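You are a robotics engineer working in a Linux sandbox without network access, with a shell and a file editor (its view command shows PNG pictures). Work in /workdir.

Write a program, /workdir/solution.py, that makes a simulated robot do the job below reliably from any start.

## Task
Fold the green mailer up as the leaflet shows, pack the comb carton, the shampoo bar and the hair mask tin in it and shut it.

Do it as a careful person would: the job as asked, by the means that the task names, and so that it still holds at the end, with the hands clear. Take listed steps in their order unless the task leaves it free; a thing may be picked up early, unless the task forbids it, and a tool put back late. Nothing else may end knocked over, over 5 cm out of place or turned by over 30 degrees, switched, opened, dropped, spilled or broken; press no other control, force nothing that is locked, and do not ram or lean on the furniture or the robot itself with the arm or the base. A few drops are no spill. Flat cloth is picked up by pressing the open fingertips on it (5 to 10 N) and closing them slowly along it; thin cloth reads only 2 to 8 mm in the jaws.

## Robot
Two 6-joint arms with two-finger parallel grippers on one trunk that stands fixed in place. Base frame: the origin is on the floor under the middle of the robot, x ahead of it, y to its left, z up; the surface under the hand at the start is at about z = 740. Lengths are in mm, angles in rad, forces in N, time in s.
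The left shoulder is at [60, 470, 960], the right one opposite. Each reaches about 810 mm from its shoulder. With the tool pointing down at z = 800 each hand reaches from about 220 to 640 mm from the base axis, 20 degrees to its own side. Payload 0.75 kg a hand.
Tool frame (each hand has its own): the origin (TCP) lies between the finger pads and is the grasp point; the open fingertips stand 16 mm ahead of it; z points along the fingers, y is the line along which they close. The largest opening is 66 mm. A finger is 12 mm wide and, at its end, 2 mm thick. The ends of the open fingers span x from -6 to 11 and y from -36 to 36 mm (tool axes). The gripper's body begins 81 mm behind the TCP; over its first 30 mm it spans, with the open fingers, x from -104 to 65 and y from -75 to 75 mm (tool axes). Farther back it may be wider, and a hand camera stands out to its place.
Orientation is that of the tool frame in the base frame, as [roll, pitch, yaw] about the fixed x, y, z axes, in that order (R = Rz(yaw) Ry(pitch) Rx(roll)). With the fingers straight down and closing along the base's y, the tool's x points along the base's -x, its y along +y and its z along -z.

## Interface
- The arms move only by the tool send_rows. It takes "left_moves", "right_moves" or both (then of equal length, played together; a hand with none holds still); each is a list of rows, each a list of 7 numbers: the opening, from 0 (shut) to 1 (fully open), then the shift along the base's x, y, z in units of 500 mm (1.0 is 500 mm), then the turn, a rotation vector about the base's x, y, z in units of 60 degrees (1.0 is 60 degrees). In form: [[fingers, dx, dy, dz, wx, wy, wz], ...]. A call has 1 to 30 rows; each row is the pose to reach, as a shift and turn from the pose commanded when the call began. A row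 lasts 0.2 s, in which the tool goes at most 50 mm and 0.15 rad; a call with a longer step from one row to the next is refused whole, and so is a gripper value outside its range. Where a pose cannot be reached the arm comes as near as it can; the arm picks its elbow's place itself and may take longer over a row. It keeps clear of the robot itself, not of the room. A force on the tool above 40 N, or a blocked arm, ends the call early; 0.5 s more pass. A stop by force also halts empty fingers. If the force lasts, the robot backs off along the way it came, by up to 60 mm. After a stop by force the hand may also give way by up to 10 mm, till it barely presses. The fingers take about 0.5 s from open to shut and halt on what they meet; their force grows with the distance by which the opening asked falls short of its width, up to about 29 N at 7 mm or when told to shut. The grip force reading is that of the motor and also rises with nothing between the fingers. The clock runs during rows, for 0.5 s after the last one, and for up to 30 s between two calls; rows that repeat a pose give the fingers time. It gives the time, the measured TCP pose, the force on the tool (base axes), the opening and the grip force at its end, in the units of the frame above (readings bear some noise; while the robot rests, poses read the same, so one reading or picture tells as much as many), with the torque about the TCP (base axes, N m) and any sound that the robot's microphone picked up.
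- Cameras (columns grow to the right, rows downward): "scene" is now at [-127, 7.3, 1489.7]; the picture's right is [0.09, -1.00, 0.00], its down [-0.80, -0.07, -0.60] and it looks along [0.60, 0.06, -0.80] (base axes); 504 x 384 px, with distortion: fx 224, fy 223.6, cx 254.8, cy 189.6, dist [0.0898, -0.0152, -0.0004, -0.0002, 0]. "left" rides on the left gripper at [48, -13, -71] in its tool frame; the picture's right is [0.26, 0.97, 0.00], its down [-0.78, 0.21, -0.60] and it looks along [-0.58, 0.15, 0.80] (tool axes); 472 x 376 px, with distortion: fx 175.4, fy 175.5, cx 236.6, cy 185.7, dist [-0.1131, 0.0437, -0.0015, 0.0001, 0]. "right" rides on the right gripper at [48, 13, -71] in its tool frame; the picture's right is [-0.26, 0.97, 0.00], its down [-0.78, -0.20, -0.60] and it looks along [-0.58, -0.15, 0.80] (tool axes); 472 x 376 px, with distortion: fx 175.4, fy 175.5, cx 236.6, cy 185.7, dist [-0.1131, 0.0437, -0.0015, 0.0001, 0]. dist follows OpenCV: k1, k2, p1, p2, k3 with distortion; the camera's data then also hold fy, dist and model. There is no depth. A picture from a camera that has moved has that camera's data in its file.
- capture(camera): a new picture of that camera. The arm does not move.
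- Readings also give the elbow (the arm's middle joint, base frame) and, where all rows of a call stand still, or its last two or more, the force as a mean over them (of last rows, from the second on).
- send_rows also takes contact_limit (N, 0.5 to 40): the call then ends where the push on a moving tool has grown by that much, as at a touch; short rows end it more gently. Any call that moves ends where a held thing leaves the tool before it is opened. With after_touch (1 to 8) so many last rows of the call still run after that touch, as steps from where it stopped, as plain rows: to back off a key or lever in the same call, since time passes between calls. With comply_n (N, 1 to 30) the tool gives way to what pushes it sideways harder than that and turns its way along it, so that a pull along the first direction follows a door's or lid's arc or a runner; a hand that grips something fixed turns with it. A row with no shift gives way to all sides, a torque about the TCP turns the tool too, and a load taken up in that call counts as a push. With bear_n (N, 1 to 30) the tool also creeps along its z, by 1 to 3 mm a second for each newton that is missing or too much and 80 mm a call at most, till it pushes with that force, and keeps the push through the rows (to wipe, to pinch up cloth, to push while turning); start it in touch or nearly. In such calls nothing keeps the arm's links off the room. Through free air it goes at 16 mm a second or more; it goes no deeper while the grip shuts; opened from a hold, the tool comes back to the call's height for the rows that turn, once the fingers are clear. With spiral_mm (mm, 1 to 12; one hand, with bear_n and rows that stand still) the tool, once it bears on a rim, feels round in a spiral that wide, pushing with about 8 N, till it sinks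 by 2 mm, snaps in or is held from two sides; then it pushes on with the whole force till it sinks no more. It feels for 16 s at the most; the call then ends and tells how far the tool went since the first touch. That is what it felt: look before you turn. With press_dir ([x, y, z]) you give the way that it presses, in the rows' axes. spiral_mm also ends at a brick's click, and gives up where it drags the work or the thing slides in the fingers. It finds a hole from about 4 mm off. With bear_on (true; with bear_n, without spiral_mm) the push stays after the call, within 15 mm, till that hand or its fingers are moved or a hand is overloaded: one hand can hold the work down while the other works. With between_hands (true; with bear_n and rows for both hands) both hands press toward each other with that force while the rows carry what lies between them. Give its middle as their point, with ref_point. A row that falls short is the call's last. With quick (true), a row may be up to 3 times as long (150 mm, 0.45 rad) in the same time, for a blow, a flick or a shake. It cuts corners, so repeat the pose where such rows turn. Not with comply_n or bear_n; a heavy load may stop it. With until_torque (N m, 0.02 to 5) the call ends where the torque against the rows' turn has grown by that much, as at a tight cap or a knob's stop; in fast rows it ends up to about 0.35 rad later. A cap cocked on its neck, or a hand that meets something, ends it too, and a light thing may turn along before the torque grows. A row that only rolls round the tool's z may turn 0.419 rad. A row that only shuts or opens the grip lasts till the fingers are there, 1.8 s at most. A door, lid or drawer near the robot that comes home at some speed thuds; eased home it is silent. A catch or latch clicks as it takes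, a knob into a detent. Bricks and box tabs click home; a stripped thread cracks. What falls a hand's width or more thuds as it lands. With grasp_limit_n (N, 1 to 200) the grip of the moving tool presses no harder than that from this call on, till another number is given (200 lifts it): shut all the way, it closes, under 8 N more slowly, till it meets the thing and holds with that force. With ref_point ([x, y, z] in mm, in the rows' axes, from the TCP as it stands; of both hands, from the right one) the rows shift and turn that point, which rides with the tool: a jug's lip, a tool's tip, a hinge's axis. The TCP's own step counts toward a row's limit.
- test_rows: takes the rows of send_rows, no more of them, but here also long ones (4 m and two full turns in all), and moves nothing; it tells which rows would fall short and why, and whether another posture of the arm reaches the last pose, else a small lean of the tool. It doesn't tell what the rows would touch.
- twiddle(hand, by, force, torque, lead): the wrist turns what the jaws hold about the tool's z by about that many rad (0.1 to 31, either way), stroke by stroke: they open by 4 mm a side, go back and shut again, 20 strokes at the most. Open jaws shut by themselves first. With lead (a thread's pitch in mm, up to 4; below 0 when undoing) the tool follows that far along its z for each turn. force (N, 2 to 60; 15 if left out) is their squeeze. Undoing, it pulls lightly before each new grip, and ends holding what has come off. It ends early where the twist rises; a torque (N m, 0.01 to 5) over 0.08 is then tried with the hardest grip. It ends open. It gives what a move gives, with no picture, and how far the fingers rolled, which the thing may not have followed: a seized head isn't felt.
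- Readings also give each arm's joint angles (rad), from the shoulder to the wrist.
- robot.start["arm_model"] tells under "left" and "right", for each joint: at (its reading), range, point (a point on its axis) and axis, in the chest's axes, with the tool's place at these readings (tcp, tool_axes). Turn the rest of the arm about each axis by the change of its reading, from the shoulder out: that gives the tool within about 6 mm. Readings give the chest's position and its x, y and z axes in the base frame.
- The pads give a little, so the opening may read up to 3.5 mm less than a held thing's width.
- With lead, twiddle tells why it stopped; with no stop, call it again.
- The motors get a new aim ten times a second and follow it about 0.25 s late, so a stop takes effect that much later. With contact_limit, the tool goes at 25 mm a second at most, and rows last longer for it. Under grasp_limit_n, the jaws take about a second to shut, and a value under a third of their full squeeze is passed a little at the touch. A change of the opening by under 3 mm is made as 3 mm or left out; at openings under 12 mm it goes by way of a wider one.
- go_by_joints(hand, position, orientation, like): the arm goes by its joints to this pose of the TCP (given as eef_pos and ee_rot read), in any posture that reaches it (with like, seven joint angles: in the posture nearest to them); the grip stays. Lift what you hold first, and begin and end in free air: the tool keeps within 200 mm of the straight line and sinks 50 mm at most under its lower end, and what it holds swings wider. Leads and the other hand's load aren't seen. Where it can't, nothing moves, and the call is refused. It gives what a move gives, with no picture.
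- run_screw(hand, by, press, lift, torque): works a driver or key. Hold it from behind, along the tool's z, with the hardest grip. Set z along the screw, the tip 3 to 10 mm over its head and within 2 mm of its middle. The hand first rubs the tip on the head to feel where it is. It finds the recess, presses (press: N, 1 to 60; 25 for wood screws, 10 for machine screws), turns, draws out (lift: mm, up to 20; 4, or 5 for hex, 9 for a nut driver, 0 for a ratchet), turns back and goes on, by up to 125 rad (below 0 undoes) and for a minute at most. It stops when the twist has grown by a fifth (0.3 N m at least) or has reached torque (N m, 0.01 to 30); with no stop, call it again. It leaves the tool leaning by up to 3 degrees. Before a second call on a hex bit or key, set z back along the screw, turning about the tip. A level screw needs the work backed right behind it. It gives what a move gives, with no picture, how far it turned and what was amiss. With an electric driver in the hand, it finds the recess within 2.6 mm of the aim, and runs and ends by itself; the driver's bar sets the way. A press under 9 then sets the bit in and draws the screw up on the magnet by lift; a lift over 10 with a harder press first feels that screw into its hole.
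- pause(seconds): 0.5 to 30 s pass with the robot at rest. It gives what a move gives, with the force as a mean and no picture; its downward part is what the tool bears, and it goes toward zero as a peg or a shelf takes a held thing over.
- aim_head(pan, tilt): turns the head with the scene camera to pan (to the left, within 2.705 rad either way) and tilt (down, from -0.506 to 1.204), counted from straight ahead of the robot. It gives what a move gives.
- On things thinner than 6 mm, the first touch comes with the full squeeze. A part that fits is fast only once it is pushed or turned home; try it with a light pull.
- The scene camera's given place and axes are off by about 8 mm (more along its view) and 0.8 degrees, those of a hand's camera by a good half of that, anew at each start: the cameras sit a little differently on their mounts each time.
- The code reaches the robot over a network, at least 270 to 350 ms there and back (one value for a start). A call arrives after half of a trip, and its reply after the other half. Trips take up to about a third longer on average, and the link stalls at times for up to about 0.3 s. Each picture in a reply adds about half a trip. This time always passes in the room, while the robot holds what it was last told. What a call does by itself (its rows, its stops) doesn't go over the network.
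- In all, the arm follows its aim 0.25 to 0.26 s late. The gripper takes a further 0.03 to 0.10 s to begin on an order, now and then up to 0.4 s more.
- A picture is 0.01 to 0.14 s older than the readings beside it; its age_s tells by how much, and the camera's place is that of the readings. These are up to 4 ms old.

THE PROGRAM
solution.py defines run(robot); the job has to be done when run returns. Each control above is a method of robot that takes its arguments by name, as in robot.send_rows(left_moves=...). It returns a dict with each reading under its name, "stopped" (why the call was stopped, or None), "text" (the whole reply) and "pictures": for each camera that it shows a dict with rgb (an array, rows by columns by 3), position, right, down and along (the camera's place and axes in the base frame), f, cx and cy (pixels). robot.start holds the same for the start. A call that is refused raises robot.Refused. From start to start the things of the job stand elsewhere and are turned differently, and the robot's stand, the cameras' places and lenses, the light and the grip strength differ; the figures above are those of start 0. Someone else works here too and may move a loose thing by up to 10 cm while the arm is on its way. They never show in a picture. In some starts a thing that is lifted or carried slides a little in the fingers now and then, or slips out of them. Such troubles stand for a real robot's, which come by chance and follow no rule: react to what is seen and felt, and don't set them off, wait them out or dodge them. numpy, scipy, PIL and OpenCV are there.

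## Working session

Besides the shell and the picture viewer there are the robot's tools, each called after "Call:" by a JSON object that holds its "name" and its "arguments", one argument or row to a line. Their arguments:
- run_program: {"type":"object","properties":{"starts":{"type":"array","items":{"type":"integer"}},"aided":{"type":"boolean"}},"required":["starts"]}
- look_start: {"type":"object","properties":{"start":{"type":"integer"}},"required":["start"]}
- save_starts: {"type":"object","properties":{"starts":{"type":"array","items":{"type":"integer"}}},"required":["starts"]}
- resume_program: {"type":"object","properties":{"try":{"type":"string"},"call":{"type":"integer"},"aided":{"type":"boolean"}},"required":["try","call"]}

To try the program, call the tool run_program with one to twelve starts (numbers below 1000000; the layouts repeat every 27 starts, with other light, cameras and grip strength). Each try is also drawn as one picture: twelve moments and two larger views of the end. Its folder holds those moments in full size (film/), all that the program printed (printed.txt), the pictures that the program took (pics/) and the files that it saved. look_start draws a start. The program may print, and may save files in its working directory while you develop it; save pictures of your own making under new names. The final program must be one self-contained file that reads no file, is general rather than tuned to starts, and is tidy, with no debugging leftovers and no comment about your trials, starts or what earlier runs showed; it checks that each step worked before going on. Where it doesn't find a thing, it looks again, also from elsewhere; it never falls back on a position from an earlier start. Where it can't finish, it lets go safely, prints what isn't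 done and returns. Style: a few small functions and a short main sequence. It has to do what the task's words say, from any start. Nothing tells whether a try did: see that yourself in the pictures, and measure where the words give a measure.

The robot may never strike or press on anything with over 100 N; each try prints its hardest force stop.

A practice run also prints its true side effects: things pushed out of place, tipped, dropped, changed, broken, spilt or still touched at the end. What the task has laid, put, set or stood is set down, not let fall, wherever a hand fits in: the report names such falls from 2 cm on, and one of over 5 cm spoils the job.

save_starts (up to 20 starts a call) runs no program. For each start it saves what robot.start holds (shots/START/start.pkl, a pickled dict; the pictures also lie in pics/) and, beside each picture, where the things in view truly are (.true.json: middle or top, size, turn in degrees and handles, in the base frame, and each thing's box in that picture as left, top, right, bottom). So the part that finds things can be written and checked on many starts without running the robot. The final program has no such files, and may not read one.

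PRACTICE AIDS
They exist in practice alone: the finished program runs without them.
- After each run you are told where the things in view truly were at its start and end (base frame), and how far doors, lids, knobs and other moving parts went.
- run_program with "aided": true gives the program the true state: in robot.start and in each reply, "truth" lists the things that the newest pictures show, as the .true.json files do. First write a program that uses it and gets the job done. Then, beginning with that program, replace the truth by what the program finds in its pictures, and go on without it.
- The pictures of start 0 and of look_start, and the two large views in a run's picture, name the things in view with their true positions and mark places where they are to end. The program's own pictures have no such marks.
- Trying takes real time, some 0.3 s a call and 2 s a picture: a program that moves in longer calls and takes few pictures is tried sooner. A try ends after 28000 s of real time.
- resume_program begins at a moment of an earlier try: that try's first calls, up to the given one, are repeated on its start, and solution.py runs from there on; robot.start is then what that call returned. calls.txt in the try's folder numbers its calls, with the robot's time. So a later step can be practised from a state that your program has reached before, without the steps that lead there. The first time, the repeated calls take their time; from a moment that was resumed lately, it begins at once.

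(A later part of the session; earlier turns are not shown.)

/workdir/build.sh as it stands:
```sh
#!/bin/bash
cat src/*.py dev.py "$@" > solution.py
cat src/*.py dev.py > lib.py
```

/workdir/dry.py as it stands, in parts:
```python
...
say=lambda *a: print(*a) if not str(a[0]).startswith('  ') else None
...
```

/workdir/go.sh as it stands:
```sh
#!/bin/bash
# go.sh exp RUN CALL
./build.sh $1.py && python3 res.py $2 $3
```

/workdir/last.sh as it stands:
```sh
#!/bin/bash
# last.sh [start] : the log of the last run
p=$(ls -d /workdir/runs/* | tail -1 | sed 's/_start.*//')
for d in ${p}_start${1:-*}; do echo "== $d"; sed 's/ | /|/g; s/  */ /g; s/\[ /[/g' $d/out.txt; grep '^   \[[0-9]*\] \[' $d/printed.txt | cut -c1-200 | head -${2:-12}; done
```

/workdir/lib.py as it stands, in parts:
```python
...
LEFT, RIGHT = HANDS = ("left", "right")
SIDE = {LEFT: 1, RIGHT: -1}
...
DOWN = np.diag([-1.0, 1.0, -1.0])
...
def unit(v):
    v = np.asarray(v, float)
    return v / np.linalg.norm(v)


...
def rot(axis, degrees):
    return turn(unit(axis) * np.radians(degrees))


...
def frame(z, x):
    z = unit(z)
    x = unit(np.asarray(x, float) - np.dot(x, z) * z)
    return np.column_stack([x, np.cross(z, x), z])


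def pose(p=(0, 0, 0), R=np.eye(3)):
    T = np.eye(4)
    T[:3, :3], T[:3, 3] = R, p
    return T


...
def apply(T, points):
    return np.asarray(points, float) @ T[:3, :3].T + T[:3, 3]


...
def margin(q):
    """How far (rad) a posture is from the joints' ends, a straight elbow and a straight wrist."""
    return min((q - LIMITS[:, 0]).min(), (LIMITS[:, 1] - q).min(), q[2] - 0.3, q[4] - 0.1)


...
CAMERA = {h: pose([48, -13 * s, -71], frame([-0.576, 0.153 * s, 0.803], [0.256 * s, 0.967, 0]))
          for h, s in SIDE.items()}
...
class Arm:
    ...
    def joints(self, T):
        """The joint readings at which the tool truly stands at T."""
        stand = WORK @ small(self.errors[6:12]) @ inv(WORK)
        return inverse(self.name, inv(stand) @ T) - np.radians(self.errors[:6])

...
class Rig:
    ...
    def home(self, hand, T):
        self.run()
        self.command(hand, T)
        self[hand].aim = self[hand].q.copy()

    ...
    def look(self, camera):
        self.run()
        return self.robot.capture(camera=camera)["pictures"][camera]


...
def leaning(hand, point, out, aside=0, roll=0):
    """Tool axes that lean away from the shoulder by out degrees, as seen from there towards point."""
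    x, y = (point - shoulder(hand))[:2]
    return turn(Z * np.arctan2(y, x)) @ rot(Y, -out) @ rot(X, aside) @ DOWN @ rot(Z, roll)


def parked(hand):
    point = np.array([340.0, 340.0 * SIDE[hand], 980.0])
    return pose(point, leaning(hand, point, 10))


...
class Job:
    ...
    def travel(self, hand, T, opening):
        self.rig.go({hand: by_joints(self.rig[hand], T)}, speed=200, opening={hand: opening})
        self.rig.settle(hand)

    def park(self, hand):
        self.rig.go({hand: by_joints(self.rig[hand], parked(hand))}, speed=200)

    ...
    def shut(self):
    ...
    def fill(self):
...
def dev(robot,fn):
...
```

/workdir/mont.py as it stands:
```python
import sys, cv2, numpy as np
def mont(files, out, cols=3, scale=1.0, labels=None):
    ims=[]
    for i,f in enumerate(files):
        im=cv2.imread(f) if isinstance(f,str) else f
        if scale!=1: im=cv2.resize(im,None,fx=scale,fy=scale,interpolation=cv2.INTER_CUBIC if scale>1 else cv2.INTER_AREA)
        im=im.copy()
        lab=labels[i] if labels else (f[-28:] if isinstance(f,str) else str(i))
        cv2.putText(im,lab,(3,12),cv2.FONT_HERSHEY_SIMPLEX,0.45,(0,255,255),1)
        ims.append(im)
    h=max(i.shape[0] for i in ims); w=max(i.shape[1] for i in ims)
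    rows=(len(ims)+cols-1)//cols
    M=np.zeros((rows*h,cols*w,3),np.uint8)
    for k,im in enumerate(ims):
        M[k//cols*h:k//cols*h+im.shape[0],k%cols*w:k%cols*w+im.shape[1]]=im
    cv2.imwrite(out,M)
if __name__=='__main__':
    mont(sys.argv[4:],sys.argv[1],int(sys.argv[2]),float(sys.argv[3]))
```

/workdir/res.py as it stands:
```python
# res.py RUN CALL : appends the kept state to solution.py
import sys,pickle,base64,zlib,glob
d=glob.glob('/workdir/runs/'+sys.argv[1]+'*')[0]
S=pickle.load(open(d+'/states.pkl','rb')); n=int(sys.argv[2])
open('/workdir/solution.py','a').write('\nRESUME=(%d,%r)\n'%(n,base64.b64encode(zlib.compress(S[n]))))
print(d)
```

Call:
{"name": "resume_program", "arguments": {
  "try": "runs/059_start12",
  "call": 181,
  "aided": true
}}

```text
start 12: the program ran to its end; ended at 609 s after 76 calls; force stops 0; side effects: order box left side is still touched; order box left inner is still touched; picture: runs/060_start12/film.png
truly, at the start (base frame, mm): green mailer middle [357.0, -157.0, 741.0], turned -117.0 degrees; comb carton middle [441.0, 167.0, 748.0], turned -130.0 degrees; green mailer inside top [361.0, -158.0, 743.0], turned -117.0 degrees; shampoo bar middle [594.0, 53.0, 750.0], turned -111.0 degrees; hair mask tin middle [321.0, 94.0, 749.0], turned -115.0 degrees; green mailer front wall middle [274.0, -114.0, 741.0], turned to 0.0 degrees (shut 90.0, open 0.0); green mailer left front ear middle [328.0, -11.0, 741.0], turned to -0.0 degrees (shut 90.0, open 0.0); green mailer left outer wall middle [416.0, -42.0, 741.0], turned to -0.0 degrees (shut 90.0, open 0.0); green mailer right front ear middle [221.0, -218.0, 741.0], turned to -0.0 degrees (shut 90.0, open 0.0); green mailer back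 wall middle [442.0, -200.0, 741.0], turned to -0.0 degrees (shut 90.0, open 0.0); green mailer right outer wall middle [298.0, -271.0, 741.0], turned to -0.0 degrees (shut 90.0, open 0.0); green mailer left wall top middle [434.0, -7.0, 741.0], turned to 0.0 degrees (shut 90.0, open 0.0); green mailer left back ear middle [493.0, -96.0, 741.0], turned to 0.0 degrees (shut 90.0, open 0.0); green mailer right wall top middle [281.0, -306.0, 741.0], turned to 0.0 degrees (shut 90.0, open 0.0); green mailer right back ear middle [387.0, -303.0, 741.0], turned to 0.0 degrees (shut 90.0, open 0.0); green mailer left inner wall middle [452.0, 27.0, 741.0], turned to 0.0 degrees (shut 90.0, open 0.0)
truly, at the end (base frame, mm): green mailer middle [381.0, 21.0, 741.0], turned -78.0 degrees; comb carton middle [472.0, -641.0, 748.0], turned 81.0 degrees; green mailer inside top [385.0, 22.0, 743.0], turned -78.0 degrees; shampoo bar middle [344.0, -765.0, 750.0], turned 180.0 degrees; hair mask tin middle [346.0, -638.0, 749.0], turned -155.0 degrees; green mailer left front ear middle [330.0, 102.0, 776.0], turned to 89.5 degrees (shut 90.0, open 0.0); green mailer left inner wall middle [363.0, 106.0, 778.0], turned to 92.1 degrees (shut 90.0, open 0.0); green mailer left outer wall middle [362.0, 113.0, 777.0], turned to 89.7 degrees (shut 90.0, open 0.0); green mailer left wall top middle [362.0, 109.0, 813.0], turned to 88.3 degrees (shut 90.0, open 0.0); green mailer left back ear middle [395.0, 116.0, 776.0], turned to 89.5 degrees (shut 90.0, open 0.0); green mailer right wall top middle [401.0, -67.0, 813.0], turned to 80.4 degrees (shut 90.0, open 0.0); green mailer right lid wing middle [465.0, -72.0, 870.0], turned to 0.3 degrees (shut 90.0, open 0.0); green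 mailer right front ear middle [368.0, -74.0, 776.0], turned to 89.5 degrees (shut 90.0, open 0.0); green mailer right inner wall middle [400.0, -63.0, 779.0], turned to 98.9 degrees (shut 90.0, open 0.0); green mailer right outer wall middle [401.0, -70.0, 777.0], turned to 89.7 degrees (shut 90.0, open 0.0); green mailer front wall middle [323.0, 8.0, 777.0], turned to 88.9 degrees (shut 90.0, open 0.0)
truly, parts that move: green mailer front wall turns from 90 (shut) to 0 (open) degrees: 0 at the start, 0 to 150.8 on the way, 88.9 at the end; green mailer left front ear turns from 90 (shut) to 0 (open) degrees: -0 at the start, -42.2 to 153.3 on the way, 89.5 at the end; green mailer left outer wall turns from 90 (shut) to 0 (open) degrees: -0 at the start, -0 to 90.4 on the way, 89.7 at the end; green mailer right front ear turns from 90 (shut) to 0 (open) degrees: -0 at the start, -42.2 to 155.8 on the way, 89.5 at the end; green mailer back wall turns from 90 (shut) to 0 (open) degrees: -0 at the start, -0.5 to 90.9 on the way, 89 at the end; green mailer right outer wall turns from 90 (shut) to 0 (open) degrees: -0 at the start, -0.5 to 90.3 on the way, 89.7 at the end; green mailer left wall top turns from 90 (shut) to 0 (open) degrees: 0 at the start, 0 to 88.5 on the way, 88.3 at the end; green mailer left back ear turns from 90 (shut) to 0 (open) degrees: 0 at the start, 0 to 167.1 on the way, 89.5 at the end
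```

```bash
cd /workdir; ./last.sh
```

```text
== /workdir/runs/060_start12
[184 454s] under box[363, -61, 742] -120 t0|F82 B90 rfe-18 rbe88 LO10 LT6 LI6|l [-229 -10 28] e[-4 0 1] F[17 -6 -9] g0|r [92 23 4] e[5 -1 -3] F[-10 -14 16] g2
[186 459s] outer box[364, -61, 741] -120 t0|B89 lfe89 rfe-18 lbe91 rbe89 LO88 LT10 LI3 lw1|l [-98 -10 52] e[-4 0 -3] F[-11 11 5] g0|r [92 23 4] e[5 -1 -3] F[-3 -5 8] g2
[189 465s] over box[363, -60, 741] -120 t0|F82 lfe90 rfe-18 lbe91 rbe89 LO90 LT68 LI13 lw1|l [-68 -21 69] e[-4 1 1] F[-10 14 5] g64|r [92 23 4] e[4 -1 -3] F[-2 -4 7] g2
[193 474s] squeezed box[365, -60, 742] -121 t0|F83 B89 lfe89 rfe-18 lbe89 rbe88 LO89 LT74 LI93|l [-85 -10 12] e[0 0 4] F[4 -5 -7] g24|r [91 23 5] e[4 -1 -2] F[0 -2 0] g2
[195 476s] shut box[365, -60, 743] -120 t1|F83 B89 lfe89 rfe-18 lbe89 rbe89 LO90 LT70 LI110|l [-89 -11 15] e[1 -1 -1] F[9 -15 -8] g9|r [92 23 5] e[4 -1 -2] F[-1 0 1] g2
[197 478s] pushed box[364, -59, 742] -120 t0|F83 B89 lfe89 rfe-18 lbe89 rbe88 LO89 LT71 LI108|l [-90 -13 12] e[0 -2 -4] F[0 -5 16] g9|r [91 22 5] e[3 -2 -2] F[0 3 0] g2
KEPT at call 198
[200 487s] above box[365, -59, 741] -121 t0|B89 lfe89 rfe-18 lbe89 rbe88 LO89 LT72 LI106 lw1|l [-86 -9 100] e[0 0 0] F[12 -17 -3] g0|r [91 22 5] e[3 -2 -2] F[1 0 1] g2
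[202 490s] pressed box[365, -59, 742] -121 t0|B89 lfe89 rfe-18 lbe89 rbe88 LO89 LT86 LI92 lw1|l [-86 -9 74] e[0 -1 -1] F[9 -13 21] g0|r [91 22 5] e[3 -2 -2] F[0 1 0] g2
[204 492s] off box[365, -59, 741] -121 t0|B89 lfe89 rfe-18 lbe89 rbe88 LO89 LT87 LI91 lw1|l [-84 -8 101] e[2 0 1] F[-1 2 -8] g0|r [91 22 5] e[3 -2 -2] F[-1 0 1] g2
[207 502s] held box[365, -59, 741] -121 t0|F87 B89 lfe89 rfe-18 lbe89 rbe88 LO90 LT88 LI91|l [-90 -11 21] e[-2 -1 -1] F[4 -4 8] g8|r [91 22 5] e[4 -2 -2] F[0 1 0] g2
KEPT at call 207
 [210] moved [0.9 2.3 -1.3] sd[0.4 1. 0.2] fit0.76 err[1.1 2.1 0.1] B 90~0(89) rbe 60~1(60)
 [213] moved [0.4 1.4 -0.2] sd[0.5 0.9 0.2] fit0.75 err[0.5 2.1 0. ]
[216 517s] ear 65 box[366, -58, 741] -118 t0|F87 lfe89 rfe-18 lbe89 rbe69 LO89 LT88 LI91|l [-90 -16 21] e[-1 0 -1] F[2 -1 5] g8|r [113 24 42] e[-1 1 5] F[-4 -12 5] g0
[218 520s] ear 110 box[366, -58, 741] -118 t0|F88 lfe89 rfe-18 lbe89 rbe106 LO89 LT88 LI91|l [-90 -16 21] e[-1 0 -1] F[2 0 4] g8|r [82 18 42] e[0 0 3] F[-6 -13 4] g0
[220 524s] ear 165 box[366, -58, 741] -118 t0|F88 B89 lfe89 lbe89 rbe163 LO89 LT88 LI91|l [-90 -16 21] e[-1 0 -1] F[2 0 5] g8|r [51 40 45] e[0 -2 4] F[-7 -12 4] g0
 [222] moved [-0.1 -2.5 0.9] sd[1.1 1.2 0.3] fit0.93 err[0.4 -0.4 -0.1] B 90~0(89)
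 [225] moved [0.2 1.1 0.2] sd[0.3 0.9 0.2] fit0.87 err[0.6 0.7 0.1] rfe -17~1(-18) F 87~1(88)
[227 537s] pinched box[366, -58, 741] -118 t0|F87 B89 lfe89 rfe-17 lbe89 rbe89 LO89 LT88 LI91|l [-91 -13 21] e[-1 0 -1] F[2 0 5] g8|r [127 -72 56] e[-1 1 4] F[4 7 9] g2
[229 541s] ear 45 box[366, -58, 742] -118 t0|F87 lfe89 rfe44 lbe89 rbe89 LO90 LT88 LI91|l [-90 -13 21] e[0 0 -1] F[2 0 6] g8|r [118 -35 59] e[0 -1 5] F[9 12 -6] g2
[231 545s] ear 100 box[366, -58, 742] -118 t0|F87 lfe89 rfe99 lbe89 rbe89 LO89 LT88 LI91|l [-90 -14 21] e[-1 0 -1] F[1 0 6] g8|r [84 -24 58] e[0 0 4] F[6 12 -4] g2
[233 548s] ear 140 box[365, -57, 742] -118 t0|F88 B89 lfe89 rfe139 lbe89 rbe89 LO90 LT88 LI91 lw1|l [-90 -14 21] e[-1 0 -1] F[1 0 7] g8|r [61 -36 58] e[1 0 4] F[6 11 -4] g2
[235 552s] ear 162 box[365, -57, 742] -118 t0|F88 B89 lfe89 rfe155 lbe89 rbe89 LO89 LT88 LI91 lw1|l [-91 -14 21] e[-1 -1 -1] F[0 1 6] g8|r [55 -46 57] e[2 3 4] F[6 7 -3] g2
[237 558s] done box[366, -57, 741] -118 t0|F87 B89 lfe89 rfe87 lbe89 rbe89 LO89 LT88 LI91 lw1|l [-91 -14 21] e[-1 -1 -1] F[1 0 5] g8|r [94 -24 102] e[0 -1 3] F[-2 -4 -9] g14
KEPT at call 237
 [242] moved [1. -1. -0.4] sd[0.2 1.1 0.3] fit0.77 err[-0.6 -0.4 -0.1] B 88~0(89)
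[245 583s] under box[381, 24, 741] -79 t0|F88 B89 lfe89 lbe89 LO90 LT88 LI91 RO12 RT6 RI6 lw1|l [-94 -13 21] e[-3 0 -1] F[-10 16 11] g8|r [226 -8 32] e[1 2 5] F[13 3 -10] g0
[247 588s] outer box[382, 24, 741] -78 t0|lfe89 rfe89 lbe89 rbe89 LO90 LT88 LI91 RO89 RT7 RI2|l [-94 -13 20] e[-3 0 -2] F[-2 4 3] g8|r [96 -9 59] e[2 1 4] F[-11 -11 4] g0
[250 594s] over box[382, 24, 741] -78 t0|F88 lfe89 rfe90 lbe89 rbe90 LO90 LT88 LI91 RO90 RT63 RI13|l [-94 -13 21] e[-3 -1 -1] F[0 4 1] g8|r [68 -20 74] e[3 2 7] F[-11 -16 4] g64
[252 600s] squeezed box[383, 24, 742] -77 t0|F88 lfe89 rfe89 lbe89 rbe89 LO90 LT88 LI92 RO89 RT96 RI66|l [-93 -13 21] e[-2 -1 -1] F[0 2 2] g8|r [80 -7 20] e[-5 3 12] F[11 17 1] g25
[254 602s] shut box[382, 21, 742] -78 t0|F88 lfe89 rfe89 lbe89 rbe89 LO89 LT88 LI92 RO90 RT69 RI107|l [-91 -15 21] e[0 -2 -1] F[4 -6 2] g8|r [87 -9 23] e[-3 1 7] F[8 12 -4] g14
[256 605s] pushed box[381, 21, 741] -78 t0|F88 lfe89 rfe89 lbe89 rbe89 LO89 LT88 LI92 RO89 RT80 RI100|l [-91 -15 21] e[0 -2 -1] F[4 -6 1] g8|r [90 -10 21] e[0 0 5] F[-2 -4 15] g9
KEPT at call 257
KEPT at call 257
   [190] ['stopped in row 18 (left hand): the held thing left the tool; the commanded pose is now the measured one']
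   [201] ['heard: click, click']
   [255] ['heard: click, click']
```

```bash
cd /workdir; cat > e43.py <<'EOF'
def main(rig,j):
    j.park(RIGHT); rig.home(RIGHT,parked(RIGHT))
    j.fill(); j.shut()
def run(robot): dev(robot,main)
EOF
./go.sh e43 060 257
```

```text
/workdir/runs/060_start12
```

Call:
{"name": "resume_program", "arguments": {
  "try": "runs/060_start12",
  "call": 257,
  "aided": true
}}

```text
start 12: the program ran to its end; ended at 924 s after 129 calls; force stops 0; side effects: none; picture: runs/061_start12/film.png
truly, at the start (base frame, mm): green mailer middle [357.0, -157.0, 741.0], turned -117.0 degrees; comb carton middle [441.0, 167.0, 748.0], turned -130.0 degrees; green mailer inside top [361.0, -158.0, 743.0], turned -117.0 degrees; shampoo bar middle [594.0, 53.0, 750.0], turned -111.0 degrees; hair mask tin middle [321.0, 94.0, 749.0], turned -115.0 degrees; green mailer front wall middle [274.0, -114.0, 741.0], turned to 0.0 degrees (shut 90.0, open 0.0); green mailer left front ear middle [328.0, -11.0, 741.0], turned to -0.0 degrees (shut 90.0, open 0.0); green mailer left outer wall middle [416.0, -42.0, 741.0], turned to -0.0 degrees (shut 90.0, open 0.0); green mailer right front ear middle [221.0, -218.0, 741.0], turned to -0.0 degrees (shut 90.0, open 0.0); green mailer back wall middle [442.0, -200.0, 741.0], turned to -0.0 degrees (shut 90.0, open 0.0); green mailer right outer wall middle [298.0, -271.0, 741.0], turned to -0.0 degrees (shut 90.0, open 0.0); green mailer left wall top middle [434.0, -7.0, 741.0], turned to 0.0 degrees (shut 90.0, open 0.0); green mailer left back ear middle [493.0, -96.0, 741.0], turned to 0.0 degrees (shut 90.0, open 0.0); green mailer right wall top middle [281.0,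 -306.0, 741.0], turned to 0.0 degrees (shut 90.0, open 0.0); green mailer right back ear middle [387.0, -303.0, 741.0], turned to 0.0 degrees (shut 90.0, open 0.0); green mailer left inner wall middle [452.0, 27.0, 741.0], turned to 0.0 degrees (shut 90.0, open 0.0)
truly, at the end (base frame, mm): green mailer middle [433.0, -11.0, 741.0], turned -88.0 degrees; green mailer lid middle [433.0, -11.0, 810.0], turned to 91.2 degrees (shut 90.0, open 0.0); green mailer front wall middle [373.0, -14.0, 777.0], turned to 89.3 degrees (shut 90.0, open 0.0); green mailer tuck flap middle [376.0, -14.0, 776.0], turned to 88.4 degrees (shut 90.0, open 0.0); green mailer right wall top middle [436.0, -101.0, 813.0], turned to 81.1 degrees (shut 90.0, open 0.0); green mailer right lid wing middle [437.0, -90.0, 784.0], turned to 96.2 degrees (shut 90.0, open 0.0); green mailer right inner wall middle [436.0, -97.0, 779.0], turned to 98.3 degrees (shut 90.0, open 0.0); green mailer right outer wall middle [437.0, -105.0, 777.0], turned to 89.7 degrees (shut 90.0, open 0.0); green mailer left wall top middle [429.0, 79.0, 813.0], turned to 86.4 degrees (shut 90.0, open 0.0); green mailer back wall middle [491.0, -9.0, 777.0], turned to 91.1 degrees (shut 90.0, open 0.0); green mailer left inner wall middle [429.0, 75.0, 778.0], turned to 93.0 degrees (shut 90.0, open 0.0); green mailer left outer wall middle [429.0, 82.0, 777.0], turned to 89.6 degrees (shut 90.0, open 0.0)
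truly, parts that move: green mailer front wall turns from 90 (shut) to 0 (open) degrees: 0 at the start, 0 to 89.5 on the way, 89.3 at the end; green mailer left front ear turns from 90 (shut) to 0 (open) degrees: -0 at the start, -0 to 90.2 on the way, 89.7 at the end; green mailer left outer wall turns from 90 (shut) to 0 (open) degrees: -0 at the start, -0 to 90.4 on the way, 89.6 at the end; green mailer right front ear turns from 90 (shut) to 0 (open) degrees: -0 at the start, -18.2 to 155.8 on the way, 89.5 at the end; green mailer back wall turns from 90 (shut) to 0 (open) degrees: -0 at the start, -0 to 91.1 on the way, 91.1 at the end; green mailer right outer wall turns from 90 (shut) to 0 (open) degrees: -0 at the start, -0 to 90.3 on the way, 89.7 at the end; green mailer left wall top turns from 90 (shut) to 0 (open) degrees: 0 at the start, 0 to 88.5 on the way, 86.4 at the end; green mailer left back ear turns from 90 (shut) to 0 (open) degrees: 0 at the start, 0 to 91.5 on the way, 89.6 at the end
```

```bash
cd /workdir; ./last.sh | sed 's/lfe89 //; s/rfe89 //; s/lbe89 //; s/rbe89 //; s/LO89 //; s/RO89 //; s/LT88 //; s/LI9[12] //; s/RT80 //; s/RI9[89] //'
```

```text
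== /workdir/runs/061_start12
KEPT at call 263
 [265] comb carton moved [-2.4 1.7] err[6.6 4.7] -0
[267 651s] lifted comb carton box[402, -10, 741] -89 t0|F89 B89 LT87 lid-1 lw1|l [-193 -20 130] e[-1 1 1] F[1 -1 -1] g0|r [624 75 39] e[1 2 0] F[-4 0 -9] g41
 [270] moved [-1.1 2.4 1. ] sd[1.5 1.3 0.3] fit0.60 err[2.3 3.7 0.2]
[273 660s] over box[402, -10, 741] -89 t0|F89 B89 LT87 lid-1 lw1 comb[6 -27 89] t0|l [-192 -19 130] e[-1 1 1] F[0 -1 -1] g0|r [2 -32 91] e[2 -4 -2] F[-15 -21 -1] g41
[274 664s] down comb carton box[412, -9, 742] -89 t0|F89 B87 RI98|l [-192 -19 131] e[-1 1 1] F[-1 -1 0] g0|r [-2 -4 12] e[-2 1 1] F[-18 -20 6] g41
[278 666s] open box[411, -9, 742] -89 t1|F88 B87 LT87 lid-4 lw1 comb[4 -9 12] t1|l [-192 -19 131] e[-1 1 1] F[0 -1 -2] g0|r [-1 -4 12] e[-1 1 1] F[13 16 -1] g47
 [281] shampoo bar moved [-3. 4.] err[4.5 0.5] 0
[283 684s] lifted shampoo bar box[415, -11, 741] -87 t0|F89 B88 LT87 lid-1 lw1|l [-192 -19 131] e[-1 1 2] F[0 0 0] g0|r [751 -74 38] e[0 0 -1] F[-3 3 -9] g48
 [287] moved [-1.6 10.6 1.6] sd[0.9 0.8 0.2] fit0.60 err[-0.5 1.3 -0.2]
[290 699s] over box[415, -11, 741] -87 t0|F89 B88 LT87 lid-1 lw1 comb[4 -9 11] t0 sham[0 -28 93] t1|l [-191 -24 131] e[-1 1 2] F[0 -1 0] g0|r [2 -29 92] e[2 -2 -1] F[-12 -20 -2] g48
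[291 703s] down shampoo bar box[415, -11, 741] -87 t0|F89 B89 LT87 lid-1|l [-191 -24 131] e[-1 1 2] F[1 -1 0] g0|r [0 0 30] e[0 0 5] F[-14 -18 7] g48
[295 704s] open box[415, -11, 741] -87 t0|F89 B89 LT87 lid-1 lw1 comb[3 -8 11] t0 sham[-1 -2 29] t0|l [-191 -24 131] e[-1 1 2] F[0 -1 -1] g0|r [0 -1 29] e[0 0 4] F[-6 -8 0] g54
 [298] hair mask tin moved [-2.9 1.1] err[2.1 0.6] 0
[300 724s] lifted hair mask tin box[415, -11, 741] -87 t0|F89 B89 LT87 lid-1 lw1|l [-191 -24 131] e[-1 1 2] F[0 -1 0] g0|r [624 -100 38] e[0 0 -1] F[-4 2 -10] g55
 [303] moved [0. -0.1 0.1] sd[0.9 0.8 0.2] fit0.58 err[-0.5 1.3 -0.1]
[306 734s] over box[415, -11, 741] -87 t0|F89 B89 LT87 lid-1 lw1 comb[3 -8 11] t0 sham[-1 -2 29] t0 hair[-2 -26 93] t0|l [-191 -24 131] e[-1 1 2] F[0 -1 0] g0|r [0 -28 92] e[0 -1 -1] F[-12 -20 0] g55
[307 738s] down hair mask tin box[415, -11, 741] -87 t0|F89 B89 LT87 lid-1|l [-191 -24 131] e[-1 1 2] F[0 0 0] g0|r [0 -2 47] e[-1 -1 2] F[-13 -19 4] g55
[311 740s] open box[415, -11, 741] -87 t0|F89 B89 LT87 lid-1 comb[3 -8 11] t0 sham[-1 -2 29] t0 hair[-2 0 48] t0|l [-191 -24 131] e[-1 1 2] F[0 0 0] g0|r [-1 -1 47] e[-1 0 1] F[8 12 -1] g60
KEPT at call 314
[320 780s] pinched box[418, -14, 742] -87 t0|F89 B89 LO90 LT87 lw1 comb[3 -9 11] t0 sham[-2 -2 29] t0 hair[-2 0 48] t0|l [-86 -29 55] e[2 1 1] F[3 -3 9] g9
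[322 785s] tuck 60 box[419, -13, 742] -87 t0|F89 B89 LO90 LT87 lid1 lw1 tuck56 comb[4 -9 11] t0 sham[-1 -2 29] t0 hair[-2 -1 48] t0|l [-87 -29 55] e[2 1 1] F[2 -2 8] g9|r [51 42 200] e[0 1 0] F[3 -1 7] g2
[324 789s] tuck 120 box[419, -13, 742] -86 t0|F89 B89 LO90 LT87 lid2 lw1 tuck116 comb[3 -8 11] t0 sham[-2 -2 29] t0 hair[-2 0 48] t0|l [-87 -29 55] e[1 1 1] F[2 -1 9] g9|r [52 41 176] e[1 1 0] F[-10 -8 9] g2
[326 795s] tuck box[419, -13, 741] -86 t0|F89 B89 LT87 lid1 lw1 tuck63 comb[3 -8 11] t0 sham[-2 -2 29] t0 hair[-2 0 48] t0|l [-87 -29 55] e[1 1 1] F[1 1 10] g9
[330 810s] wing 45 box[416, -15, 742] -88 t1|F89 LO90 LT87 lid6 lw1 rw24 comb[3 -9 12] t1 sham[-2 -2 30] t1 hair[-3 -1 49] t1|l [-87 -29 55] e[1 1 1] F[1 0 9] g9|r [122 63 127] e[5 5 0] F[17 1 -9] g55
[332 813s] wing 95 box[415, -15, 742] -89 t0|F89 LO90 LT87 lid4 lw1 rw97 comb[3 -8 12] t0 sham[-2 -2 29] t0 hair[-3 0 48] t0|l [-87 -29 55] e[1 1 1] F[1 0 9] g9|r [86 49 126] e[5 3 -1] F[-12 -10 6] g61
[334 815s] wing 135 box[416, -14, 741] -88 t0|F89 LT87 rw138 tuck63 comb[3 -8 11] t0 sham[-1 -2 29] t0 hair[-2 0 48] t0|l [-87 -29 55] e[1 1 1] F[1 -1 9] g9|r [54 48 124] e[3 0 -3] F[-15 -9 6] g44
[336 819s] flat box[418, -13, 742] -87 t0|F89 B89 LO90 LT87 rw172 tuck63 comb[3 -8 11] t0 sham[-2 -2 29] t0 hair[-2 0 48] t0|l [-87 -29 55] e[1 1 1] F[0 0 9] g9|r [39 60 124] e[2 1 -2] F[-10 -10 5] g8
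[338 822s] free box[418, -13, 741] -87 t0|F89 B89 LO90 LT87 lw1 rw96 comb[3 -8 11] t0 sham[-2 -2 29] t0 hair[-2 0 48] t0|l [-87 -29 55] e[1 1 1] F[0 1 9] g9|r [128 46 140] e[-1 0 0] F[14 6 -8] g62
[346 860s] wing 45 box[419, -7, 742] -86 t0|F89 B91 LT86 RO90 lid6 lw27 rw96 comb[5 -8 12] t0 sham[0 -3 30] t0 hair[0 -1 49] t0|l [-121 63 127] e[-4 5 0] F[15 -1 -8] g55|r [88 -31 57] e[0 -1 3] F[-5 -4 11] g9
[348 863s] wing 95 box[419, -7, 742] -86 t0|F89 LT86 RO90 lid4 lw96 rw96 tuck62 comb[5 -9 11] t0 sham[0 -3 29] t0 hair[0 -1 48] t0|l [-84 48 124] e[-3 1 -3] F[-11 10 6] g62|r [88 -31 57] e[0 -1 3] F[-4 -4 10] g9
[350 865s] wing 135 box[420, -7, 741] -86 t0|F89 LT86 lw136 rw96 tuck62 comb[5 -9 11] t0 sham[0 -3 29] t0 hair[0 -1 48] t0|l [-52 48 125] e[0 0 -2] F[-12 9 6] g44|r [88 -30 57] e[0 0 3] F[-4 -3 10] g9
[352 869s] flat box[423, -9, 742] -88 t0|F89 B90 LT86 RO90 RT81 lw172 rw96 tuck62 comb[4 -9 11] t0 sham[0 -3 29] t0 hair[0 -1 48] t0|l [-37 62 126] e[-1 3 -1] F[-12 12 6] g8|r [89 -30 57] e[0 0 3] F[-4 -4 11] g9
[354 872s] free box[423, -9, 741] -88 t0|F89 B90 LT86 RO90 RT81 lid-1 lw96 rw96 comb[4 -9 11] t0 sham[0 -3 29] t0 hair[0 -1 48] t0|l [-129 47 140] e[0 1 0] F[11 -6 -9] g62|r [89 -30 57] e[0 0 3] F[-3 -3 10] g9
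KEPT at call 354
 [358] moved [1.6 7.8 -0.4] sd[1.6 1.2 0.4] fit0.65 err[3.7 1. 0.5] tuck 65~6(63) lid 0~1(-1)
[361 892s] lid 0 62 box[423, -8, 741] -88 t0|B90 LT86 RT81 lw96 rw96 tuck74 comb[5 -9 11] t0 sham[0 -3 29] t0 hair[0 -1 48] t0|l [-229 -48 122] e[1 0 0] F[-3 2 -1] g66
[363 894s] lid 5 95 box[423, -8, 741] -88 t0|B90 LT86 RT81 lid6 lw96 rw96 tuck96 comb[5 -9 11] t0 sham[0 -3 29] t0 hair[0 -1 48] t0|l [-229 -47 123] e[1 1 1] F[-2 2 -1] g66|r [21 32 181] e[1 0 -3] F[23 19 6] g47
[365 896s] lid 15 124 box[423, -8, 741] -88 t0|F89 B90 LT86 RT81 lid13 lw96 rw96 tuck114 comb[5 -8 11] t0 sham[0 -3 29] t0 hair[0 -1 48] t0|l [-228 -47 123] e[1 1 1] F[-1 1 -1] g66|r [21 20 164] e[1 -2 8] F[16 12 10] g39
[367 899s] lid 30 126 box[425, -8, 741] -87 t0|F89 B90 LT86 RT81 lid24 lw96 rw96 tuck114 comb[4 -9 11] t0 sham[0 -3 29] t0 hair[0 -1 48] t0|l [-228 -46 123] e[1 1 1] F[-1 1 -1] g66|r [20 4 149] e[0 -1 9] F[14 12 10] g40
[369 903s] lid 45 126 box[430, -7, 741] -87 t0|F89 B90 LT86 LI93 RT81 lid44 lw96 rw96 tuck114 comb[4 -10 11] t0 sham[0 -4 29] t0 hair[0 -2 48] t0|l [-228 -47 123] e[2 1 1] F[-2 1 -1] g66|r [19 -14 127] e[-1 -3 3] F[10 13 4] g38
[371 905s] lid 58 126 box[434, -8, 741] -87 t0|F89 B91 LT86 LI93 RT81 lid61 lw96 rw96 tuck112 comb[4 -10 11] t0 sham[0 -4 29] t0 hair[0 -2 48] t0|l [-228 -47 123] e[2 1 1] F[0 1 -2] g66|r [21 -23 103] e[1 -2 -3] F[10 14 0] g38
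[373 908s] lid 66 124 box[435, -10, 741] -87 t0|F89 B91 LT86 LI93 RT81 lid71 lw96 rw96 tuck107 comb[4 -10 11] t0 sham[0 -4 29] t0 hair[-1 -3 48] t0|l [-228 -46 123] e[2 1 1] F[0 1 -1] g66|r [23 -27 90] e[3 -2 -5] F[3 5 5] g38
[376 911s] opened box[433, -11, 741] -88 t0|F89 B91 LT86 LI93 RT81 lid72 lw96 rw96 tuck102 comb[4 -11 11] t0 sham[0 -5 29] t0 hair[-1 -3 48] t0|l [-228 -46 123] e[2 1 1] F[0 0 -1] g66|r [24 -45 93] e[4 -3 -7] F[-11 -12 2] g66
[379 914s] 90 box[433, -11, 741] -88 t0|F89 B91 LT86 LI93 RT81 lid91 lw96 rw96 tuck88 comb[4 -11 11] t0 hair[-1 -3 48] t0|l [-228 -46 123] e[2 1 1] F[1 0 -1] g66|r [25 -50 66] e[5 -1 -5] F[6 3 8] g66
[382 918s] push box[433, -11, 741] -88 t0|F89 B91 LT86 LI93 RT81 lid91 lw96 rw96 tuck88 comb[4 -11 11] t0 hair[-1 -3 48] t0|l [-228 -46 123] e[2 2 1] F[0 1 0] g66|r [25 -50 66] e[5 0 -5] F[2 1 14] g66
[386 922s] off box[433, -11, 741] -88 t0|F89 B91 LT86 LI93 RT81 lid91 lw96 rw96 tuck88 comb[4 -11 11] t0 hair[-1 -3 48] t0|l [-228 -46 123] e[2 2 1] F[0 1 0] g66|r [21 -49 129] e[1 0 -2] F[-2 -3 -9] g66
```

View /workdir/runs/061_start12/film.png

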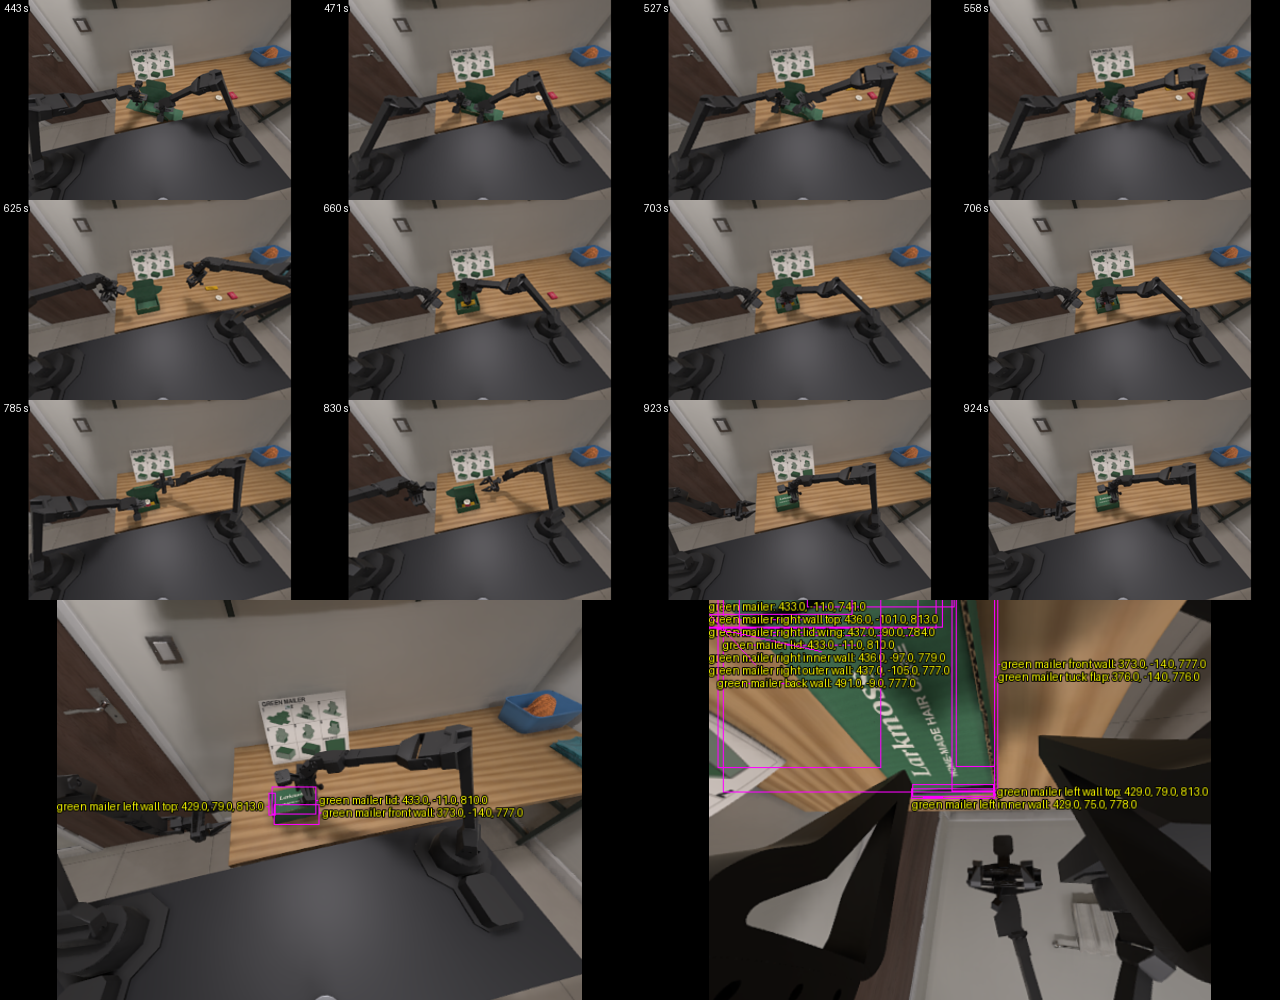

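```bash
cd /workdir; cp -r src src_v2; ls v pics | head -80; cat lf.py | head -30
```

```text
pics:

v:
a.png
b.png
sweep.png
from lib import *
import pickle
tiles=[]
for s in range(27):
    st=pickle.load(open(f'shots/{s}/start.pkl','rb')); p=st['pictures']['scene']; C=camera_pose(p)
    xs=np.arange(860,560,-2.); ys=np.arange(200,-450,-2.)
    P=np.stack([*np.meshgrid(xs,ys,indexing='ij'),np.full((len(xs),len(ys)),740.)],-1)
    uv=project(p,C,P).astype(np.float32); im=cv2.remap(p['rgb'],uv[...,0],uv[...,1],cv2.INTER_LINEAR)[...,::-1].copy()
    for x in (700,650): im[int((860-x)/2),::4]=(255,0,0)
    cv2.putText(im,str(s),(2,14),0,.5,(0,0,255)); tiles.append(im)
tiles+=[tiles[0]*0]
cv2.imwrite('v/a.png',np.vstack([np.hstack(tiles[i:i+4]) for i in range(0,28,4)]))
```

```bash
cd /workdir; cat > e44.py <<'EOF'
def main(rig,j):
    j.park(RIGHT); j.park(LEFT)
    for y in (40,-60):
        p=np.array([560.,y,930.]); R=leaning(RIGHT,p,78,0,0)
        j.travel(RIGHT,pose(p+[0,0,30],R),66); rig.look(RIGHT)
def run(robot): dev(robot,main)
EOF
python3 - <<'EOF'
import cv2,glob
f=sorted(glob.glob('/workdir/runs/061_start12/pics/*scene.png'))[0]; print(f)
im=cv2.imread(f); cv2.imwrite('/workdir/v/a.png',cv2.resize(im[80:170,180:310],None,fx=7,fy=7,interpolation=cv2.INTER_CUBIC))
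EOF
ls runs | head -20; ls runs/001*/pics | head -30
```

```text
/workdir/runs/061_start12/pics/328_scene.png
003_start0
004_start0
005_start0
006_start0
006_start9
007_start0
008_start40
008_start9
009_start9
010_start9
011_start9
012_start9
013_start9
014_start9
015_start9
016_start9
017_start9
018_start9
019_start9
020_start9ls: cannot access 'runs/001*/pics': No such file or directory
```

```bash
cd /workdir; cat > e44.py <<'EOF'
def main(rig,j):
    j.park(RIGHT); j.park(LEFT)
    for z,y in ((860,-60),(830,-150)):
        t=np.array([760.,y,z]); R=leaning(RIGHT,t,85,0,0); cam=pose(R=R)@CAMERA[RIGHT]
        T=pose(t-apply(cam,170*unit([0,-0.45,1])),R)
        say(T[:3,3],margin(rig[RIGHT].joints(T)))
        j.travel(RIGHT,T,66); rig.look(RIGHT)
def run(robot): dev(robot,main)
EOF
python3 dry.py e44.py 061 263; python3 - <<'EOF'
import cv2,glob
f=sorted(glob.glob('/workdir/runs/061_start12/pics/*scene.png'))[0]; print(f)
EOF
python3 - <<'EOF'
import glob,cv2,numpy as np
# pictures of the hand cameras with most white in them
best=[]
for f in glob.glob('/workdir/runs/0[0-3]*/pics/*t.png')[::2]:
    im=cv2.imread(f).astype(int); w=((im.min(2)>175)&(im.max(2)-im.min(2)<25)); g=((im[...,1]>im[...,2]+15))
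    near=cv2.blur(w.astype(np.float32),(25,25))>.35
    best.append(((near&g).sum(),f))
best.sort(reverse=True); print(best[:6])
EOF
```

```text
[ 681.1 -110.4  881.1] -0.12204550636933176
0 FAILED the right hand cannot reach [ 681. -110.  881.] go 40
/workdir/runs/061_start12/pics/328_scene.png
[(np.int64(728), '/workdir/runs/016_start9/pics/086_left.png'), (np.int64(696), '/workdir/runs/015_start9/pics/086_left.png'), (np.int64(618), '/workdir/runs/013_start9/pics/082_left.png'), (np.int64(183), '/workdir/runs/006_start0/pics/140_left.png'), (np.int64(164), '/workdir/runs/006_start0/pics/004_right.png'), (np.int64(160), '/workdir/runs/005_start0/pics/011_right.png')]
```

```bash
cd /workdir; cat > e44.py <<'EOF'
def main(rig,j):
    for h,y in ((RIGHT,-90),(LEFT,20)):
        t=np.array([750.,y,840]); R=rot(Y,-72)@DOWN
        T=pose([620,y,850],leaning(h,t,72)); R=frame([1,0,0.45],[0,0,1]); R=frame([1,.3*-SIDE[h],-0.1],[0,0,1])
        T=pose([630,y+30*SIDE[h],835],R)
        say(T[:3,3],margin(rig[h].joints(T)))
        j.travel(h,T,66); rig.look(h); j.park(h)
def run(robot): dev(robot,main)
EOF
python3 dry.py e44.py 058 90; ./go.sh e44 058 90
```

```text
[ 630. -120.  835.] 0.24336114555738964
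[630.  50. 835.] 0.13067265395650218
   29s end {'l.low': 0, 'r.low': 0, 'r.mount-back': 0, 'r.mount-lid': 0, 'r.mount-left back ear': 0, 'r.mount-left wing': 0, 'r.mount-table': 0, 'l.mount-table': 0} l[  44   62   67 -139   41  -30]
0 rows time 29
/workdir/runs/058_start12
```

```bash
cd /workdir; sed -i 's/30\*SIDE\[h\],835/30*SIDE[h],865/; s/-0.1\],\[0,0,1\]/-0.25],[0,0,1]/' e44.py; python3 dry.py e44.py 058 90; ./go.sh e44 058 90
```

```text
[ 630. -120.  865.] 0.3730339843195438
[630.  50. 865.] 0.252067734849889
0 rows time 29
/workdir/runs/058_start12
```

Call:
{"name": "resume_program", "arguments": {
  "try": "runs/058_start12",
  "call": 90
}}

```text
start 12: the program ran to its end; ended at 291 s after 7 calls; force stops 0; side effects: none; picture: runs/062_start12/film.png
truly, at the start (base frame, mm): green mailer middle [357.0, -157.0, 741.0], turned -117.0 degrees; comb carton middle [441.0, 167.0, 748.0], turned -130.0 degrees; green mailer inside top [361.0, -158.0, 743.0], turned -117.0 degrees; shampoo bar middle [594.0, 53.0, 750.0], turned -111.0 degrees; hair mask tin middle [321.0, 94.0, 749.0], turned -115.0 degrees; green mailer front wall middle [274.0, -114.0, 741.0], turned to 0.0 degrees (shut 90.0, open 0.0); green mailer left front ear middle [328.0, -11.0, 741.0], turned to -0.0 degrees (shut 90.0, open 0.0); green mailer left outer wall middle [416.0, -42.0, 741.0], turned to -0.0 degrees (shut 90.0, open 0.0); green mailer right front ear middle [221.0, -218.0, 741.0], turned to -0.0 degrees (shut 90.0, open 0.0); green mailer back wall middle [442.0, -200.0, 741.0], turned to -0.0 degrees (shut 90.0, open 0.0); green mailer right outer wall middle [298.0, -271.0, 741.0], turned to -0.0 degrees (shut 90.0, open 0.0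); green mailer left wall top middle [434.0, -7.0, 741.0], turned to 0.0 degrees (shut 90.0, open 0.0); green mailer left back ear middle [493.0, -96.0, 741.0], turned to 0.0 degrees (shut 90.0, open 0.0); green mailer right wall top middle [281.0, -306.0, 741.0], turned to 0.0 degrees (shut 90.0, open 0.0); green mailer right back ear middle [387.0, -303.0, 741.0], turned to 0.0 degrees (shut 90.0, open 0.0); green mailer left inner wall middle [452.0, 27.0, 741.0], turned to 0.0 degrees (shut 90.0, open 0.0)
truly, at the end (base frame, mm): green mailer middle [357.0, -158.0, 742.0], turned -117.0 degrees; comb carton middle [472.0, -641.0, 748.0], turned 81.0 degrees; green mailer inside top [361.0, -159.0, 743.0], turned -117.0 degrees; shampoo bar middle [344.0, -765.0, 750.0], turned 180.0 degrees; hair mask tin middle [346.0, -638.0, 749.0], turned -155.0 degrees; green mailer left inner wall middle [451.0, 26.0, 742.0], turned to -0.0 degrees (shut 90.0, open 0.0); green mailer left back ear middle [493.0, -96.0, 742.0], turned to 0.0 degrees (shut 90.0, open 0.0); green mailer left wall top middle [434.0, -8.0, 742.0], turned to -0.0 degrees (shut 90.0, open 0.0); green mailer left lid wing middle [574.0, -146.0, 742.0], turned to 0.0 degrees (shut 90.0, open 0.0); green mailer right back ear middle [387.0, -304.0, 742.0], turned to 0.0 degrees (shut 90.0, open 0.0); green mailer right wall top middle [281.0, -307.0, 742.0], turned to -0.0 degrees (shut 90.0, open 0.0); green mailer right inner wall middle [264.0, -341.0, 742.0], turned to -0.0 degrees (shut 90.0, open 0.0); green mailer right outer wall middle [299.0, -272.0, 742.0], turned to 0.0 degrees (shut 90.0, open 0.0); green mailer left outer wall middle [416.0, -43.0, 742.0], turned to 0.0 degrees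 (shut 90.0, open 0.0); green mailer right lid wing middle [475.0, -339.0, 742.0], turned to 0.0 degrees (shut 90.0, open 0.0); mailer leaflet middle [836.0, -149.0, 873.0], turned -89.0 degrees
truly, parts that move: green mailer front wall turns from 90 (shut) to 0 (open) degrees: 0 at the start, 0 to 0 on the way, -0 at the end; green mailer left front ear turns from 90 (shut) to 0 (open) degrees: -0 at the start, -0 to -0 on the way, -0 at the end; green mailer left outer wall turns from 90 (shut) to 0 (open) degrees: -0 at the start, -0 to -0 on the way, 0 at the end; green mailer right front ear turns from 90 (shut) to 0 (open) degrees: -0 at the start, -0 to -0 on the way, -0 at the end; green mailer back wall turns from 90 (shut) to 0 (open) degrees: -0 at the start, -0 to -0 on the way, 0 at the end; green mailer right outer wall turns from 90 (shut) to 0 (open) degrees: -0 at the start, -0 to -0 on the way, 0 at the end; green mailer left wall top turns from 90 (shut) to 0 (open) degrees: 0 at the start, 0 to 0 on the way, -0 at the end; green mailer left back ear turns from 90 (shut) to 0 (open) degrees: 0 at the start, 0 to 0 on the way, 0 at the end
```

```bash
cd /workdir; d=$(ls -d runs/* | tail -1); ls $d/pics | grep png | tail -3; python3 mont.py v/a.png 2 2 $(ls $d/pics/*.png | tail -2)
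```

```text
125_right.png
130_left.png
```

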